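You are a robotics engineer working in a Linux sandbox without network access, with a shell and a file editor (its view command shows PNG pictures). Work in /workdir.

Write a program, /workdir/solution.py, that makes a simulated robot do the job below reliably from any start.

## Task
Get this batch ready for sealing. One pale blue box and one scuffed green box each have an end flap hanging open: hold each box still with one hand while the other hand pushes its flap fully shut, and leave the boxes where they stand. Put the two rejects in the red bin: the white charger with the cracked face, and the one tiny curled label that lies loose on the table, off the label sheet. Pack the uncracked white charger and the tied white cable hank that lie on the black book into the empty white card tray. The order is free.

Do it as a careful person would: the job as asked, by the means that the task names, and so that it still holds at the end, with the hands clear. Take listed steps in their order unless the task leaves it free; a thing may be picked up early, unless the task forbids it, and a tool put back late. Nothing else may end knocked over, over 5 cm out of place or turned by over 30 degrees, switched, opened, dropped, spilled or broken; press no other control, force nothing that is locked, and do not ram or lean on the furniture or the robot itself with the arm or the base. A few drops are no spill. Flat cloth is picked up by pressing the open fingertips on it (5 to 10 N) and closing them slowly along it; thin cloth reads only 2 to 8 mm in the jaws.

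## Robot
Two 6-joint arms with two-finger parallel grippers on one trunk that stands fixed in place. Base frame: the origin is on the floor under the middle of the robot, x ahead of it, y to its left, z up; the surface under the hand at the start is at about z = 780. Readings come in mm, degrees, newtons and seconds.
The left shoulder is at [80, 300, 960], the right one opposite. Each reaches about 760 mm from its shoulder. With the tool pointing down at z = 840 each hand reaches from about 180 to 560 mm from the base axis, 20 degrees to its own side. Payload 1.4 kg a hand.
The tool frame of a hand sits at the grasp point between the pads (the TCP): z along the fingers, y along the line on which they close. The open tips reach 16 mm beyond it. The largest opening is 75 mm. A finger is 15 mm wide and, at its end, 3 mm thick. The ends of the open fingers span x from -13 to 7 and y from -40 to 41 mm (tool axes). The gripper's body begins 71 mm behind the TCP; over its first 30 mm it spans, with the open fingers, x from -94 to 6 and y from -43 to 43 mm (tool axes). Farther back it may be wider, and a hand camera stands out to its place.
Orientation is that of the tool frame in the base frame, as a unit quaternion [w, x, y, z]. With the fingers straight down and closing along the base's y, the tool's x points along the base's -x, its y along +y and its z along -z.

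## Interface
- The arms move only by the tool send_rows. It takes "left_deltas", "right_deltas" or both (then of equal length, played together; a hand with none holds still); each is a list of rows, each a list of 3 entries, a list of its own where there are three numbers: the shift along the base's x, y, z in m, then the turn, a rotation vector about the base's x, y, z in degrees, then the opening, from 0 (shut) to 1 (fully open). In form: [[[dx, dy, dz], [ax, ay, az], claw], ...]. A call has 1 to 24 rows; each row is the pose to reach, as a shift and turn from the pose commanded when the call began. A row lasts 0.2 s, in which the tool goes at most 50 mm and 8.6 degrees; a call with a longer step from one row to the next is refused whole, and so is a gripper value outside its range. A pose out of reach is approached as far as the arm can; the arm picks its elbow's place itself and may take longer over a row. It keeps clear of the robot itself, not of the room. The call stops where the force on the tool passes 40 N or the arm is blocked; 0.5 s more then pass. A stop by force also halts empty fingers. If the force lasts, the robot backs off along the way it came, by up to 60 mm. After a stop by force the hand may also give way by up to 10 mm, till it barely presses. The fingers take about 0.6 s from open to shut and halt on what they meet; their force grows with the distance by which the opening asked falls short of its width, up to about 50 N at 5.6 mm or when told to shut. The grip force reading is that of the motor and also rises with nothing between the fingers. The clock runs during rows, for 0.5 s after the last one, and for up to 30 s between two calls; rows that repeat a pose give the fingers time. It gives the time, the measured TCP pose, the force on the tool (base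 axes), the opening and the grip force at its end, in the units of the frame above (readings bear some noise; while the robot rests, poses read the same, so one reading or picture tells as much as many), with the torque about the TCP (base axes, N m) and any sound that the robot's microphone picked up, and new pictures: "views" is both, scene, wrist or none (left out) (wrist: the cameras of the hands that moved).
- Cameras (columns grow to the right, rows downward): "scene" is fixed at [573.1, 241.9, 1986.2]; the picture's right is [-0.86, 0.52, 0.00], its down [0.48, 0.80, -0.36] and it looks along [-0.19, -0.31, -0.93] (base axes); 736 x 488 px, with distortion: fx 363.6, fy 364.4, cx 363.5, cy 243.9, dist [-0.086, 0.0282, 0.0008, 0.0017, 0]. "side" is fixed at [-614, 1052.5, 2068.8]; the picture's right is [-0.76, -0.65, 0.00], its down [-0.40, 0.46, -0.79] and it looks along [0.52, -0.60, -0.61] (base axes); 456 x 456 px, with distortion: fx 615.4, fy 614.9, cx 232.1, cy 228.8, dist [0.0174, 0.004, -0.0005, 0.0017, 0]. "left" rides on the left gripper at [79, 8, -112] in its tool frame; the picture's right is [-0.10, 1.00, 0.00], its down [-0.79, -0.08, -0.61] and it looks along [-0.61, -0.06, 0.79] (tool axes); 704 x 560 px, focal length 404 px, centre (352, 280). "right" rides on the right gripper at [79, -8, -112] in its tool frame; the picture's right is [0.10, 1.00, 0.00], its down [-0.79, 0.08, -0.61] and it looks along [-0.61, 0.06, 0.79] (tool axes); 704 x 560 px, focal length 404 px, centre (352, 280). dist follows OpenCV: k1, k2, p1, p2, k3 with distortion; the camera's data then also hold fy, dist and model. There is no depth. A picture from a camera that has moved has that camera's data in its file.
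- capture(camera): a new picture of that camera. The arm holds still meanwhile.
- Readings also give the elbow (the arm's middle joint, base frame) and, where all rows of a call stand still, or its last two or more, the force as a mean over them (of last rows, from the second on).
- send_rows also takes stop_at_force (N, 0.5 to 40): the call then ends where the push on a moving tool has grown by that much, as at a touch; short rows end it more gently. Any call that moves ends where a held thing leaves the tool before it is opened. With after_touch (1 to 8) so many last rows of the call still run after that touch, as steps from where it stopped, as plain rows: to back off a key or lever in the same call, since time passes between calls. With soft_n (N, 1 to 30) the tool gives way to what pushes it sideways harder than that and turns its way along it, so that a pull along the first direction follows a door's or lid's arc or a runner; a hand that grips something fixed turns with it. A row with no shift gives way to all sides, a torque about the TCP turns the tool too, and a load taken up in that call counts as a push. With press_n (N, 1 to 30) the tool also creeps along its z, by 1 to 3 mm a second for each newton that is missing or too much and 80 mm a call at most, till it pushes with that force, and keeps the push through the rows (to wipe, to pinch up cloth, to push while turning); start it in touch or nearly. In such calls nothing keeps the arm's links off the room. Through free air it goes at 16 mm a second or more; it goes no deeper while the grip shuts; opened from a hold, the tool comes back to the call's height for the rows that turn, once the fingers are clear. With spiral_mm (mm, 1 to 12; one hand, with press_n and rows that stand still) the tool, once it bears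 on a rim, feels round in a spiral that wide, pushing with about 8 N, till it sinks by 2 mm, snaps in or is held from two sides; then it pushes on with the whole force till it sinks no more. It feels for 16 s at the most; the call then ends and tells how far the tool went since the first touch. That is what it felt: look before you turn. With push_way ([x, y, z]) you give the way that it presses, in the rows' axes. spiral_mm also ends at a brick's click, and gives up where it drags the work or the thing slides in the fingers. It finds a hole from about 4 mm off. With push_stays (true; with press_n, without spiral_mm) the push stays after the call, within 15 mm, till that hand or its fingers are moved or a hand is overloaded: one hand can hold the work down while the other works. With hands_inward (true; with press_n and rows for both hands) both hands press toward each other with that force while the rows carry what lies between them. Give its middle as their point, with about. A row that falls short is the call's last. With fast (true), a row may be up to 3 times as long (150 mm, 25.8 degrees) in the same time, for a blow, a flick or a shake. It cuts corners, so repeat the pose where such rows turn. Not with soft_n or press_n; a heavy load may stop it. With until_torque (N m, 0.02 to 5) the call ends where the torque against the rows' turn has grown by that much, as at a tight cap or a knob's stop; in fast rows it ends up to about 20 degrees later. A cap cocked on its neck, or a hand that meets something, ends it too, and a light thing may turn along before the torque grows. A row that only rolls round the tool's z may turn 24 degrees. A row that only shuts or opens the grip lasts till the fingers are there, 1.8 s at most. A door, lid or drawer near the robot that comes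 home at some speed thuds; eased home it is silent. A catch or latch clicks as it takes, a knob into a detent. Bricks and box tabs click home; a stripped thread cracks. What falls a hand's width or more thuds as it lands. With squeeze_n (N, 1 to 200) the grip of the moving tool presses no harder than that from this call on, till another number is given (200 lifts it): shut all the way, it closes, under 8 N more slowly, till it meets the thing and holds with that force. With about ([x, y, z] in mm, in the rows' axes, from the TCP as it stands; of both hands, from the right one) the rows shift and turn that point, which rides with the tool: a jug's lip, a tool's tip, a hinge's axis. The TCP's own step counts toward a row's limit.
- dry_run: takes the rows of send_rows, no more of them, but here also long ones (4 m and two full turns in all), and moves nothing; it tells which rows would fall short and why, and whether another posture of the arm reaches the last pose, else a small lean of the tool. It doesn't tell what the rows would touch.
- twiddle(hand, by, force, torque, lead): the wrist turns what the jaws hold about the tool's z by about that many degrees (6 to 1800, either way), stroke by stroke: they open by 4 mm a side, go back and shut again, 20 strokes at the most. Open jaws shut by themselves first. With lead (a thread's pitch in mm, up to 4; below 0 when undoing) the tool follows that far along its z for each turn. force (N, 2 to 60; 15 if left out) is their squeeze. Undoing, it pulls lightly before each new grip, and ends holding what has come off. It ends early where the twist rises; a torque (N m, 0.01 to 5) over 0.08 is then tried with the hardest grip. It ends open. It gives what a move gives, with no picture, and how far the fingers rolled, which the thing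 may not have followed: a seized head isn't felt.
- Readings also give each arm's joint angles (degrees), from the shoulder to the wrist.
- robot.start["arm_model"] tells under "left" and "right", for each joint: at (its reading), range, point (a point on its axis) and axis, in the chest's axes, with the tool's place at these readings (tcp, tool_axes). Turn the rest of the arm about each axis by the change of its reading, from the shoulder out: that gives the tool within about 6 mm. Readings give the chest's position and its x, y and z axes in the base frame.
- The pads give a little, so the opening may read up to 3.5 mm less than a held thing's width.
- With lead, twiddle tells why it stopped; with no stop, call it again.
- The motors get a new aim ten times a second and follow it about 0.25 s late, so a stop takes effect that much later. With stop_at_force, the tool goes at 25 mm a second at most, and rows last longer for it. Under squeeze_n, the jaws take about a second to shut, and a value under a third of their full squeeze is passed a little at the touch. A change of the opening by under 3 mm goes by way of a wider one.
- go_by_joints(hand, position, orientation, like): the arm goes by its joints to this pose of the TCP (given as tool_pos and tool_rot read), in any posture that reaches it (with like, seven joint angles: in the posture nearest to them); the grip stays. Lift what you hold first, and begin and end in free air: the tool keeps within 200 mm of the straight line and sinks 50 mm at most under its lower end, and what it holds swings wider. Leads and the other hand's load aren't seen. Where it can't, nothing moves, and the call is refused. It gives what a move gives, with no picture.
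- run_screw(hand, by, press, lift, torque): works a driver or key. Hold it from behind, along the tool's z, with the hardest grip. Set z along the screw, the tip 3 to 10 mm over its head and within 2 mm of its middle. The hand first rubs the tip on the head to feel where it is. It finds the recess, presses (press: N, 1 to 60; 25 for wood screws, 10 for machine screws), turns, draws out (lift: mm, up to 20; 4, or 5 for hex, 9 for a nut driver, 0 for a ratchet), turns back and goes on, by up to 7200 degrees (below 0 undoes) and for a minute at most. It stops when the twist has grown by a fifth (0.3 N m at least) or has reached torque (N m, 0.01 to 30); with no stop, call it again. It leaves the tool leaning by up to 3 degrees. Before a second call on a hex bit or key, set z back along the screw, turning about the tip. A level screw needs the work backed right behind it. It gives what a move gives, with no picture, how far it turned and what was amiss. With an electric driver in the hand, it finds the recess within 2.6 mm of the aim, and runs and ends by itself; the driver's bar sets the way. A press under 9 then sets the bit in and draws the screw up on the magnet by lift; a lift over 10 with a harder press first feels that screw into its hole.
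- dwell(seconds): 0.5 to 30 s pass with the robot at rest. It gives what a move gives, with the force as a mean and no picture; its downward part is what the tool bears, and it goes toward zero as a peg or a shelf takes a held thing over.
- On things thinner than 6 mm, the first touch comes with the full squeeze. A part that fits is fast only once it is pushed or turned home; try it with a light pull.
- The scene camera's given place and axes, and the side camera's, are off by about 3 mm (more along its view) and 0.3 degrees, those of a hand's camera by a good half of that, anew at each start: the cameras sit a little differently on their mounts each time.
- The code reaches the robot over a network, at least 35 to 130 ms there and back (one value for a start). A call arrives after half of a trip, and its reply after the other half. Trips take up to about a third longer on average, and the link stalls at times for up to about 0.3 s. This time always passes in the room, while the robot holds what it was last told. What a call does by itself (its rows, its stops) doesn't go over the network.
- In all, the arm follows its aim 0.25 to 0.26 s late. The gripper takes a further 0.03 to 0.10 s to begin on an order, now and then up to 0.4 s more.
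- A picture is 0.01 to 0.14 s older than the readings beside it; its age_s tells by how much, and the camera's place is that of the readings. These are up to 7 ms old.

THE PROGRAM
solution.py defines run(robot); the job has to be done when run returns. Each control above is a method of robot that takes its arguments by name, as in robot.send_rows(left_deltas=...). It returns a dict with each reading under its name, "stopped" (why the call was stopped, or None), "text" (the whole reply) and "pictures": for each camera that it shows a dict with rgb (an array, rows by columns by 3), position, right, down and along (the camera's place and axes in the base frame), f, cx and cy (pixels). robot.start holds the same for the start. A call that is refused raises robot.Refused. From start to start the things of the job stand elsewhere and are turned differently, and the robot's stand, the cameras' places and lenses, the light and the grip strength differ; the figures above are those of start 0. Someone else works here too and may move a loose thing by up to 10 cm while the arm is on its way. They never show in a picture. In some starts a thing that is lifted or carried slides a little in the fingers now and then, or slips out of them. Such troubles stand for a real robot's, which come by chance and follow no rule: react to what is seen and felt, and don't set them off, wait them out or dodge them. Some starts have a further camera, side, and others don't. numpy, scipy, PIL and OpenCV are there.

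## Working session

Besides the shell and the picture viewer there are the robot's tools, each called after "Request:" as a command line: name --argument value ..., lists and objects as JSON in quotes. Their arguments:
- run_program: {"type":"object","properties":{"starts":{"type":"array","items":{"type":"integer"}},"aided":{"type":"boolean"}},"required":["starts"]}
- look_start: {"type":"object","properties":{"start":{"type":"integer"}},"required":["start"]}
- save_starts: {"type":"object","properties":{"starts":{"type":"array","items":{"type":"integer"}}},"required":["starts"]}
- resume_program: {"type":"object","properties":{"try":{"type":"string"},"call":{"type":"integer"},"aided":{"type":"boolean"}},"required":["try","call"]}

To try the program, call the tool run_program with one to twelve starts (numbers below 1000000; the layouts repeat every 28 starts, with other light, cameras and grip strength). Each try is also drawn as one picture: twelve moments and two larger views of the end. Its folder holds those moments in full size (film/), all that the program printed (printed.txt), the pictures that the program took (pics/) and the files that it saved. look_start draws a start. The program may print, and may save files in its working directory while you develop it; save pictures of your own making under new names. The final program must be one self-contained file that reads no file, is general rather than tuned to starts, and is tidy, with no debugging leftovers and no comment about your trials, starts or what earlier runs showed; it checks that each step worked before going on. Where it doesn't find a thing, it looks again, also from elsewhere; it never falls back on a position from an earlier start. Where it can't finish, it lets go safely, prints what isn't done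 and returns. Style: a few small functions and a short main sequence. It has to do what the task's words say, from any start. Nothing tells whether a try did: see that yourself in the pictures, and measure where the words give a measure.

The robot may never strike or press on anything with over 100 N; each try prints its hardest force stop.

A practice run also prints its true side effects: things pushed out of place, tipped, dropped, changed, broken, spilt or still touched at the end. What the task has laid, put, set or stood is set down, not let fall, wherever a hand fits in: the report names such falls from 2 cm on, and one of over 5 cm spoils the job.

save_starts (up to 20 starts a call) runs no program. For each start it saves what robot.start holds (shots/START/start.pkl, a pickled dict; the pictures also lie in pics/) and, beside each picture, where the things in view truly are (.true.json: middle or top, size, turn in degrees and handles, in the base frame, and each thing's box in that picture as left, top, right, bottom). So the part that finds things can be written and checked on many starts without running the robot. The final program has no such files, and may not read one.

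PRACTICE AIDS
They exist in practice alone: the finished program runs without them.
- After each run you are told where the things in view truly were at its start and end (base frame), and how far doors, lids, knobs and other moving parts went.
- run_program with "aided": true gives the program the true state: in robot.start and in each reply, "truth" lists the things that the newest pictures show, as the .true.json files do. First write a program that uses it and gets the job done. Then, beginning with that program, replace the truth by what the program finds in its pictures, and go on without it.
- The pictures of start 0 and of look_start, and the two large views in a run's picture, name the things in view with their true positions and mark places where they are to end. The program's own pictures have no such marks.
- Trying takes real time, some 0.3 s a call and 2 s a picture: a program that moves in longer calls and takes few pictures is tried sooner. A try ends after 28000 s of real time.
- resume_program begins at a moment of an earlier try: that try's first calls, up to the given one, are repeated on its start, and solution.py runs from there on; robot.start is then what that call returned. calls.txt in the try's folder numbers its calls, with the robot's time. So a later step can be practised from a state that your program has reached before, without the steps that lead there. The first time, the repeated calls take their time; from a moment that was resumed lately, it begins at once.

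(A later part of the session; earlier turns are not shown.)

```bash
cd /workdir; cat src/e_arm.py src/f_find.py
```

```text
# ---------------------------------------------------------------- moving

class Arm:
    """One arm with its camera. It is given true poses and sends the rows that lead there."""

    def __init__(self, robot, world, hand):
        self.robot, self.world, self.hand = robot, world, hand
        self.other, self.load, self.opening, self.zero = None, None, 75, np.zeros(3)
        self.note(robot.start)
        picture, (position, axes) = Picture(robot.start['pictures'][hand]), self.reading
        self.eye = (picture.position - position) @ axes, axes.T @ picture.axes
        self.seen_from = self.reading

    def note(self, reply):
        w, x, y, z = reply[self.hand + '_tool_rot']
        self.reading = np.array(reply[self.hand + '_tool_pos']), Rotation.from_quat([x, y, z, w]).as_matrix()
        self.width, self.reply = reply[self.hand + '_width'], reply

    @property
    def pose(self):
        return self.world.true_pose(self.hand, self.reading)

    def balls(self):
        position, axes = self.pose
        centres, radii = body_balls(self.hand, position[None], axes[None], hand_balls(self.width, self.load))
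        return centres[0], radii

    def send(self, poses, step=45, **options):
        """Goes through poses in rows no longer than step; tells why it was stopped, if it was."""
        path = [self.reading]
        for pose in poses:
            (position, axes), goal = path[-1], self.world.reading(self.hand, pose)
            shift, spin = goal[0] - position, turn_between(axes, goal[1])
            count = int(max(norm(shift) / step, norm(spin) / 8)) + 1
            path += [(position + shift * k / count, turn(spin * k / count) @ axes) for k in range(1, count + 1)]
        for first in range(0, len(path) - 1, 24):
            position, axes = path[first]
            rows = [[((p - position) / 1000).tolist(), turn_between(axes, a).tolist(), self.opening / 75]
                    for p, a in path[first + 1:first + 25]]
            reply = self.robot.send_rows(**{self.hand + '_deltas': rows}, **options)
            self.note(reply)
            self.other.note(reply)
            if reply['stopped']:
                break
        return reply['stopped']

    def move(self, poses, step=45):
        """Goes through free air."""
        stopped = self.send(poses, step)
        if stopped:
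            raise Trouble('the %s hand was stopped: %s' % (self.hand, stopped))

    def settle(self, pose, tolerance=1.5):
        """Works off what friction and sag leave between the hand and a pose in free air."""
        for _ in range(8):
            if norm(self.pose[0] - pose[0]) < tolerance and norm(turn_between(self.pose[1], pose[1])) < tolerance:
                break
            self.move([pose])

    def travel(self, goal, opening=None):
        """Goes over everything to a pose. An empty hand takes the given opening on the way."""
        if opening is not None and not self.load:
            self.opening = opening
        self.move(zip(*plan_route(self, goal, max(self.width, self.opening * (not self.load)), self.other.balls())))
        self.settle(goal, 6)

    def grip(self, opening):
        self.opening = opening
        return self.send([self.pose])

    def rise(self, height):
        """Goes straight up till the hand is at this height."""
        position, axes = self.pose
        coords = arm_coords(self.hand, position + max(height - position[2], 0) * UP, axes)
        self.send([arm_pose(self.hand, within_reach(self.hand, coords))], 15)

    def park(self):
        self.travel(arm_pose(self.hand, (80 * SIDE[self.hand], 270, 190, 10, 0, 0)))

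    def capture(self):
        """A picture in the tool frame."""
        picture = Picture(self.robot.capture(camera=self.hand)['pictures'][self.hand])
        picture.position, picture.axes = self.eye
        picture.tones -= self.zero
        return picture

    def observe(self, picture, reading, watched=None):
        """Sets a picture into the room and learns from the landmarks in it."""
        def aim(error):
            position, axes = corrected(self.hand, reading, error)
            return position + axes @ self.eye[0], axes @ self.eye[1]

        picture.position, picture.axes = self.eye
        for hull in hand_hulls(self.width):
            picture.blank(hull, 4)
        if self.load:
            picture.blank(corners(self.load.name) @ self.load.axes.T + self.load.origin, 14)
        self.world.arm_moved(self.hand, self.seen_from, reading)
        self.seen_from = reading
        if watched in LANDMARKS:
            picture.position, picture.axes = aim(self.world.state[self.world.slot[self.hand]])
            notice_move(self.world, picture, watched)
        self.world.observe(picture, self.hand, aim)
        return picture

    def look(self, watched=None):
        return self.observe(self.capture(), self.reading, watched)
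# ---------------------------------------------------------------- finding

TABLE_AREA = (220, 820, -720, 620)
SURVEY = {'left': (('book', 0), ('tray', -40), ('green box', 30), ('blue box', -20)),
          'right': (('blue box', 30), ('green box', -30), ('cracked charger', 40), ('bin', -20))}


def around(place, reach):
    return place[0] - reach, place[0] + reach, place[1] - reach, place[1] + reach


def apart(a, b):
    """How far two places differ, a degree counting like a millimetre."""
    return max(norm(a[:2] - b[:2]), abs(wrap(a[2] - b[2])))


def best_place(world, picture, name, area):
    """Where in an area a thing shows best, off the other things, and how well."""
    def allowed(points):
        if name in FLAPS:
            return np.max([norm(points - root(hand)[:2]) for hand in SIDE], 0) < 735
        others = [other for other in world.places if other != name and (other != 'book' or name not in GRIP_WIDTH)]
        return ~np.any([points[:, 0] < 200] + [world.covers(other, points, 3) for other in others], 0)

    def base(points):
        return world.support(points) if name in GRIP_WIDTH else TABLE

    place, score = locate(picture, name, area, base, world.flaps.get(name, 0), allowed)
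    if name in world.places and name in ('book', 'tray', 'hank'):
        place[2] = world.places[name][2] + wrap(place[2] - world.places[name][2], 180)
    return place, base(place[None]) + np.zeros(1), score


def find(world, picture, name, area, least=.4):
    """Takes a thing's place from a picture; tells whether it shows there."""
    place, (base,), score = best_place(world, picture, name, area)
    if score > least:
        world.put(name, place, base)
    return score > least


def notice_move(world, picture, name):
    """Takes a new place for a landmark that clearly shows better there than where it stood."""
    known = world.places[name]
    place, _, score = best_place(world, picture, name, around(known, 120))
    stayed = best_place(world, picture, name, around(known, 1))[2] if apart(place, known) > 8 else score
    if score > max(stayed + .15, .4):
        world.put(name, place)
    world.forget(world.slot[name], .98)


def scene_picture(robot, world):
    """A picture of the scene camera, its pose corrected, and that pose for any error."""
    picture = Picture(robot.capture(camera='scene')['pictures']['scene'])
    picture.tones -= table_tone([picture])
    position, axes = picture.position, picture.axes

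    def aim(error):
        return position + error[3:], turn(error[:3]) @ axes

    picture.position, picture.axes = aim(world.state[world.slot['scene']])
    return picture, aim


def overview(robot, world):
    """Finds the larger things, and the pale specks among which the label is."""
    picture, aim = scene_picture(robot, world)
    for name in ('blue box', 'green box', 'blue stack', 'green stack', 'book', 'tray', 'bin'):
        find(world, picture, name, TABLE_AREA, .3)
    world.observe(picture, 'scene', aim)
    return picture


def survey(arm):
    """Looks at the landmarks from several sides, to learn the arm's errors and its camera's."""
    shots = []
    for name, twist in SURVEY[arm.hand]:
        if name in arm.world.places:
            arm.travel(plan_view(arm, arm.world.point(name), twist, away=150), 75)
            shots.append((arm.capture(), arm.reading))
    mean = copy.copy(shots[0][0])
    mean.tones = np.mean([picture.tones for picture, _ in shots], 0)
    arm.eye = arm.eye[0] + mount_shift(arm.hand, mean), arm.eye[1]
    pictures = [arm.observe(*shot) for shot in shots]
    arm.zero = table_tone(pictures)
    for picture in pictures:
        picture.tones -= arm.zero
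    return pictures


def sight(arm, name, reach=120):
    """Looks from where the hand is and updates a thing's place; tells whether it shows."""
    picture = arm.look(name)
    return name in LANDMARKS or find(arm.world, picture, name, around(arm.world.places[name], reach))


def hints(arm, name):
    """Points to look at for a thing: where it was, what the scene camera shows, then all over."""
    world = arm.world
    if name in world.places:
        yield world.places[name][:2]
    arm.park()
    arm.other.park()
    picture = scene_picture(arm.robot, world)[0]
    if name == 'label':
        yield from (point for point in specks(picture, TABLE_AREA)
                    if not any(world.covers(other, point[None], 12)[0] for other in world.places if other != name))
    else:
        yield best_place(world, picture, name, TABLE_AREA)[0][:2]
    yield from grid((380, 560), np.arange(550, -250, -180) * SIDE[arm.hand])


def search(arm, name):
    for point in hints(arm, name):
        if norm(point - root(arm.hand)[:2]) < 735:
            arm.travel(plan_view(arm, np.r_[point, TABLE]), 75)
            if find(arm.world, arm.look(), name, around(point, 130)):
                return
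    raise Trouble('it was not found')
```

```bash
cd /workdir; cat src/g_job.py dev/wrap.py dev/mk.sh dev/ed.py dev/ds.py; ls runs dev
```

```text
# ---------------------------------------------------------------- the jobs

def follow(plan, before, after):
    """A plan carried along with its thing from one place to another."""
    spin = rot('z', after[2] - before[2])
    return plan._replace(poses=[(spin @ (position - (*before[:2], 0)) + (*after[:2], 0), spin @ axes)
                                for position, axes in plan.poses])


def approach(arm, name, planner):
    """Goes over a thing and looks, anew if it has moved; gives a plan that fits its place."""
    places = arm.world.places
    for _ in range(4):
        before, plan = places[name], planner()
        arm.travel(plan.poses[0], plan.width)
        if not sight(arm, name):
            search(arm, name)
        elif apart(before, places[name]) < 9:
            return follow(plan, before, places[name])
    raise Trouble('the %s does not show at one place' % name)


def close_in(arm, name, plan):
    """Comes down to just over a thing and aims once more."""
    before = arm.world.places[name]
    arm.move(plan.poses[:2], 10)
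    arm.settle(plan.poses[1], 3)
    if not sight(arm, name, 20) or apart(before, arm.world.places[name]) > 9:
        raise Trouble('the %s is no longer where it was' % name)
    return follow(plan, before, arm.world.places[name])


def lower(arm, poses):
    """Comes down through poses, true to each, till it is held up; gives the height still to go."""
    for position, axes in poses:
        for _ in range(4):
            aim = np.minimum(position, (np.inf, np.inf, arm.pose[0][2]))
            touched = arm.send([(aim, axes)], 5, stop_at_force=12)
            miss = arm.pose[0] - position
            if touched or (norm(miss[:2]) < 1.8 and miss[2] < 1.8):
                break
        if touched or miss[2] > 6:
            break
    return arm.pose[0][2] - poses[-1][0][2]


def taken(arm, name):
    """The thing as it sits in the shut jaws, squared and centred by them."""
    position, axes = arm.pose
    origin, own = (arm.world.point(name) - position) @ axes, axes.T @ rot('z', arm.world.places[name][2])
    across_jaws = own[:, int(name == 'label')]
    square = turn(np.degrees(np.cross(across_jaws, (0, np.sign(across_jaws[1]), 0))))
    middle = own[:, 2] * size(name)[2] / 2
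    return Load(name, (origin + middle) * (1, 0, 1) - square @ middle, square @ own)


def pick_up(arm, name, container):
    world = arm.world
    if name not in world.places:
        search(arm, name)
    plan = approach(arm, name, lambda: plan_grasp(arm, name, tilt_for(world, arm.hand, container)))
    plan = close_in(arm, name, plan)
    if lower(arm, plan.poses[2:]) > 6:
        raise Trouble('the fingers met something over the %s' % name)
    arm.grip(0)
    if abs(arm.width - GRIP_WIDTH[name]) > 9:
        arm.grip(plan.width)
        raise Trouble('the jaws did not close on the %s' % name)
    arm.load = taken(arm, name)
    place = world.places.pop(name)
    arm.move(plan.poses[-2::-1], 10)
    if find(world, arm.look(), name, around(place, 30)):
        arm.load = None
        raise Trouble('the %s stayed behind' % name)


def set_down(arm, container):
    world, load = arm.world, arm.load
    plan = approach(arm, container, lambda: plan_set_down(arm, container))
    plan = close_in(arm, container, plan)
    lower(arm, plan.poses[2:])
    position, axes = arm.pose
    arm.grip(plan.width)
    arm.load = None
    world.put(load.name, (*(position + axes @ load.origin)[:2], azimuth(axes @ load.axes[:, 0])),
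              TABLE + SUPPORTS[container])
    position = position + 35 * UP
    arm.move([(position, axes)], 5)
    arm.settle((position, axes), 8)
    arm.look()
    arm.move([pose for pose in plan.poses[::-1] if pose[0][2] > position[2]], 10)
    arm.look()


def carry(arm, name, container):
    if not arm.load:
        pick_up(arm, name, container)
    set_down(arm, container)


def roles(arms, name):
    """The arm that pushes a flap and the one that holds its box."""
    costs = {}
    for pusher in arms:
        try:
            push = plan_push(pusher, name)
            costs[pusher] = push.cost + plan_hold(pusher.other, name, swept(pusher.hand, push)).cost
        except Trouble:
            continue
    if not costs:
        raise Trouble('the two hands do not fit at the %s' % name)
    pusher = min(costs, key=costs.get)
    return pusher, pusher.other


def shut_flap(arms, name):
    for arm in arms:
        arm.park()
    pusher, holder = roles(arms, name)
    world = pusher.world
    push = approach(pusher, name, lambda: plan_push(pusher, name))
    before = world.places[name]
    hold = approach(holder, name, lambda: plan_hold(holder, name, swept(pusher.hand, push)))
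    hold = close_in(holder, name, hold)
    holder.send([holder.pose] * 14, press_n=13, push_way=[0, 0, -1], push_stays=True)
    push = close_in(pusher, name, follow(push, before, world.places[name]))
    inward = rot('z', world.places[name][2])[:, 1]
    for part in (push.poses[1:4], push.poses[4:7], push.poses[7:9], push.poses[9:]):
        pusher.send(part, 5, stop_at_force=25)
    pusher.look()
    position, axes = push.poses[-1]
    for _ in range(12):
        gap = inward @ (position - pusher.pose[0]) + 3
        if gap < -2.5 or 'heard' in pusher.reply['text']:
            break
        pusher.send([(position + (6 - gap) * inward, axes)], 5, stop_at_force=25)
    pusher.settle((position - 15 * inward, axes), 8)
    pusher.move(push.poses[:1], 10)
    pusher.look()
    world.flaps[name] = 0
    holder.move(hold.poses[:1], 10)
    holder.settle(hold.poses[0], 8)


def attempt(arms, task, job, *arguments):
    for _ in range(3):
        try:
            return job(*arguments)
        except Trouble as trouble:
            reason = trouble
            for arm in arms:
                arm.rise(900)
    print('Not done: %s (%s).' % (task, reason))


def run(robot):
    world = World()
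    arms = left, right = Arm(robot, world, 'left'), Arm(robot, world, 'right')
    left.other, right.other = right, left
    for arm in arms:
        arm.rise(980)
        arm.park()
    picture = overview(robot, world)
    pictures = survey(left)
    for name in ('charger', 'hank'):
        find(world, pictures[0], name, around(world.places['book'], 130))
    find(world, picture, 'cracked charger', TABLE_AREA)
    left.park()
    survey(right)
    for arm, name, container in JOBS(left, right):
        attempt(arms, name, carry, arm, name, container)
    for name in FLAPJOBS:
        attempt(arms, name, shut_flap, arms, name)
    for arm in arms:
        arm.park()


# ================= dev wrapper
import time, pickle, traceback
np.set_printoptions(precision=1, suppress=True, linewidth=220)
JOBS = lambda l, r: [(r, 'label', 'bin'), (r, 'cracked charger', 'bin'), (l, 'charger', 'tray'), (l, 'hank', 'tray')]
FLAPJOBS = list(FLAPS)
G = type('G', (), dict(n=0, clock=0, depth=0, looks=[], shots=[], rgb=None, arms={}))
def log(*a):
    print(*a, file=open('log.txt', 'a'))
class Proxy:
    def __init__(s, r): s.r = r; s.start = r.start; s.Refused = r.Refused
    def capture(s, **k):
        G.n += 1; G.shots.append(G.n); o = s.r.capture(**k); G.rgb = o['pictures'][k['camera']]; return o
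    def send_rows(s, **k):
        G.n += 1; o = s.r.send_rows(**k); G.clock = o['clock']; return o
_pinit = Picture.__init__
def pinit(s, d):
    _pinit(s, d); s.rgb = d['rgb']; s.n = G.n
Picture.__init__ = pinit
_send = Arm.send
def send(s, poses, step=45, **o):
    poses = list(poses); r = _send(s, poses, step, **o); h = s.hand; G.arms[h] = s
    extra = [l[:200] for l in s.reply['text'].split('\n') if not l.startswith(('left_', 'right_', 'chest', 'clock', 'left joints', 'right joints', 'truth'))]
    log('   %3d %5.1f' % (G.n, G.clock), h[0], len(poses), poses[-1][0], 'err', s.pose[0] - poses[-1][0], '%.1f' % norm(turn_between(s.pose[1], poses[-1][1])), 'F', np.array(s.reply[h + '_ft_force']), 'w', s.width, 'G' if o else '', extra or '')
    return r
Arm.send = send
def draw(im, pic, blocks, col, k=1):
    for b in blocks:
        if (b.centre - pic.position) @ pic.axes[:, 2] < 50 + .3 * b.half.max(): continue
        m, p, o, t = edges(b, 1000)
        for a, c in zip(m - p, m + p):
            u = pic.project(np.array([a, c]) @ b.axes.T + b.centre) * k
            cv2.line(im, tuple((u[0] * 8 - 4).astype(int)), tuple((u[1] * 8 - 4).astype(int)), col, 1, cv2.LINE_AA, 3)
def overlay(w, pic, cam):
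    im = (255 * (pic.rgb[..., ::-1] / 255) ** .75).astype(np.uint8).copy()
    for n in w.places: draw(im, pic, w.blocks(n), (0, 255, 255) if n in LANDMARKS else (255, 0, 255))
    a = G.arms.get(cam)
    if a and a.load:
        p, R = a.pose
        draw(im, pic, [b._replace(centre=p + R @ (a.load.origin + a.load.axes @ b.centre), axes=R @ a.load.axes @ b.axes) for b in SHAPES[a.load.name]], (0, 255, 0))
    cv2.imwrite('v%03d.jpg' % pic.n, im[:400] if cam != 'scene' else im); pic.cam = cam
_obs = World.observe
def obs(w, pic, cam, aim):
    sh = []; ff = w.fine_fit; p0, a0 = aim(w.state[w.slot[cam]])
    def spy(*a):
        o = ff(*a); sh.append((o[2], len(a[1]))); return o
    w.fine_fit = spy; ok = _obs(w, pic, cam, aim); del w.fine_fit
    at = np.array([0, 0, 140. if cam != 'scene' else 1200])
    log('  look', pic.n, cam, ok, '%.2f/%d' % (sh[-1] if sh else (0, 0)), 'jump', pic.position + pic.axes @ at - p0 - a0 @ at, '%.1f' % norm(turn_between(a0, pic.axes)))
    overlay(w, pic, cam); a = G.arms.get(cam)
    G.looks.append(dict(n=pic.n, k=G.shots.index(pic.n), cam=cam, position=pic.position, axes=pic.axes, world=copy.deepcopy(w.__dict__), arm=a and {k: v for k, v in a.__dict__.items() if k in ('hand', 'load', 'opening', 'zero', 'reading', 'width', 'eye')}))
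    return ok
World.observe = obs
_bp = best_place
def best_place(w, pic, name, area):
    t = time.process_time(); o = _bp(w, pic, name, area)
    log('  best', pic.n, name, o[0], '%.2f' % o[2], 'd', o[0] - w.places[name] if name in w.places else '', '%.1fs' % (time.process_time() - t)); return o
_find = find
def find(w, pic, *a):
    o = _find(w, pic, *a)
    if hasattr(pic, 'cam'): overlay(w, pic, pic.cam)
    return o
def traced(name):
    f = globals()[name]
    def g(*a, **k):
        t = time.process_time(); tag = [x if isinstance(x, str) else x.hand for x in a if isinstance(x, (str, Arm))]
        if not name.startswith('plan'): log('>', name, *tag, '@%d' % G.n)
        try: o = f(*a, **k)
        except Trouble as e:
            log('!!', name, *tag, e); raise
        if isinstance(o, Plan):
            p, R = o.poses[-1]; e = Rotation.from_matrix(R @ DOWN).as_euler('ZXY', degrees=True)
            log('  ' + name, *tag, p, 'head %.0f tilt %.0f lean %.0f w %.0f cost %.0f slack %.0f' % (e[0], -e[2], e[1], o.width, o.cost, slack(arm_coords(a[0].hand, p, R))), '%.1fs' % (time.process_time() - t))
        if name == 'mount_shift': log('  mount', o)
        return o
    globals()[name] = g
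for n_ in TRACED if 'TRACED' in globals() else ('mount_shift', 'survey', 'search', 'pick_up', 'set_down', 'shut_flap', 'plan_grasp', 'plan_set_down', 'plan_push', 'plan_hold'): traced(n_)
_run = run
def run(robot):
    try: _run(Proxy(robot))
    except Exception:
        log(traceback.format_exc()); print(traceback.format_exc()[-600:])
    log('END calls', G.n, 'clock', G.clock, 'cpu %.0f' % time.process_time())
    for l in G.looks:
        if l['arm'] and l['arm']['load']: l['arm']['load'] = tuple(l['arm']['load'])
    pickle.dump(G.looks, open('looks.pkl', 'wb'))
cd /workdir/src; python3 -c "
import glob
open('/workdir/dev/sol.py','w').write('\n\n'.join(open(f).read().rstrip('\n')+'\n' for f in sorted(glob.glob('[a-z]_*.py'))))"
cat /workdir/dev/sol.py /workdir/dev/wrap.py > /workdir/solution.py
import os
def sub(p,a,b,n=1):
    p=os.path.join('/workdir/src',p); s=open(p).read(); assert a in s,(p,a); open(p,'w').write(s.replace(a,b) if n==0 else s.replace(a,b,n))
def func(p,name,new):
    """replace a top-level function or a method"""
    import re
    p=os.path.join('/workdir/src',p); s=open(p).read()
    m=re.search(r'^( *)def %s\('%name,s,re.M); assert m,name
    ind=m.group(1); e=re.compile(r'\n+(?= {0,%d}[^ \n])'%len(ind)).search(s,s.index('\n',m.end()))
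    end=e.start() if e else len(s.rstrip('\n'))
    new=new.strip('\n')
    if not new: s=s[:m.start()]+s[end:].lstrip('\n')
    else: s=s[:m.start()]+new+s[end:]
    open(p,'w').write(s)
from tv import *
from mont import mont
import pickle,glob,json,os,re
def looks(run):
    """yields (record, picture, world)"""
    D='/workdir/runs/'+run; L=pickle.load(open(D+'/looks.pkl','rb'))
    F=sorted(f for f in glob.glob(D+'/pics/*.png') if not os.path.basename(f).startswith('000'))
    zero={l['cam']:l['arm']['zero'] for l in L if l['arm']}; eye={l['cam']:l['arm']['eye'] for l in L if l['arm']}
    for l in L:
        if 'k' not in l: continue
        def get(l=l):
            f=F[l['k']]; assert l['cam'] in f,(f,l['cam'])
            d=json.load(open(f[:-4]+'.json')); d['rgb']=cv2.imread(f)[...,::-1].copy(); p=Picture(d); p.rgb=d['rgb']
            W=World(); W.__dict__.update(l['world'])
            if l['arm']:
                a=l['arm']; p.position,p.axes=eye[l['cam']]; p.tones-=zero[l['cam']]
                for h in hand_hulls(75 if not a['zero'].any() else a['width']): p.blank(h,4)
                if a['load']: ld=Load(*a['load']); p.raw=p.tones.copy(); p.blank(corners(ld.name)@ld.axes.T+ld.origin,14)
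            p.position,p.axes=l['position'],l['axes']
            if not l['arm']: p.tones-=table_tone([p])
            return p,W
        yield l,get
def truth_of(run): return load_start(int(run.split('start')[1])%28)[1]
def rect(p,place,z,rx,ry,res):
    X,Y=np.meshgrid(np.arange(-rx,rx,res),np.arange(-ry,ry,res))
    P=np.stack([X,Y,0*X],-1)@rot('z',place[2]).T+(*place[:2],z); uv=p.project(P).astype(np.float32)-.5
    return cv2.remap(p.rgb[...,::-1].copy(),uv[...,0],uv[...,1],cv2.INTER_CUBIC)
def bests(run,name):
    o={}
    for l in open('/workdir/runs/%s/log.txt'%run):
        m=re.match(r'  best (\d+) %s \[(.*?)\] ([-\d.]+)'%name,l)
        if m: o.setdefault(int(m[1]),(np.array(m[2].split(),float),float(m[3])))
    return o
dev:
aid.py
base0.py
col.py
ds.py
e1.py
e2.py
e3.py
ed.py
errfit.py
errfit2.py
errs.pkl
fit0.py
kin.py
mk.sh
mont.py
o1.txt
o2.txt
shape.py
shape2.py
sol.py
t1.py
t2.py
t3.py
t4.py
t5.py
t6.py
t7.py
t8.py
te.py
tp.py
tv.py
util.py
wrap.py

runs:
003_start0
004_start0
004_start21
004_start25
007_start0
008_start0
009_start0
010_start0
011_start1
011_start2
011_start3
011_start4
```

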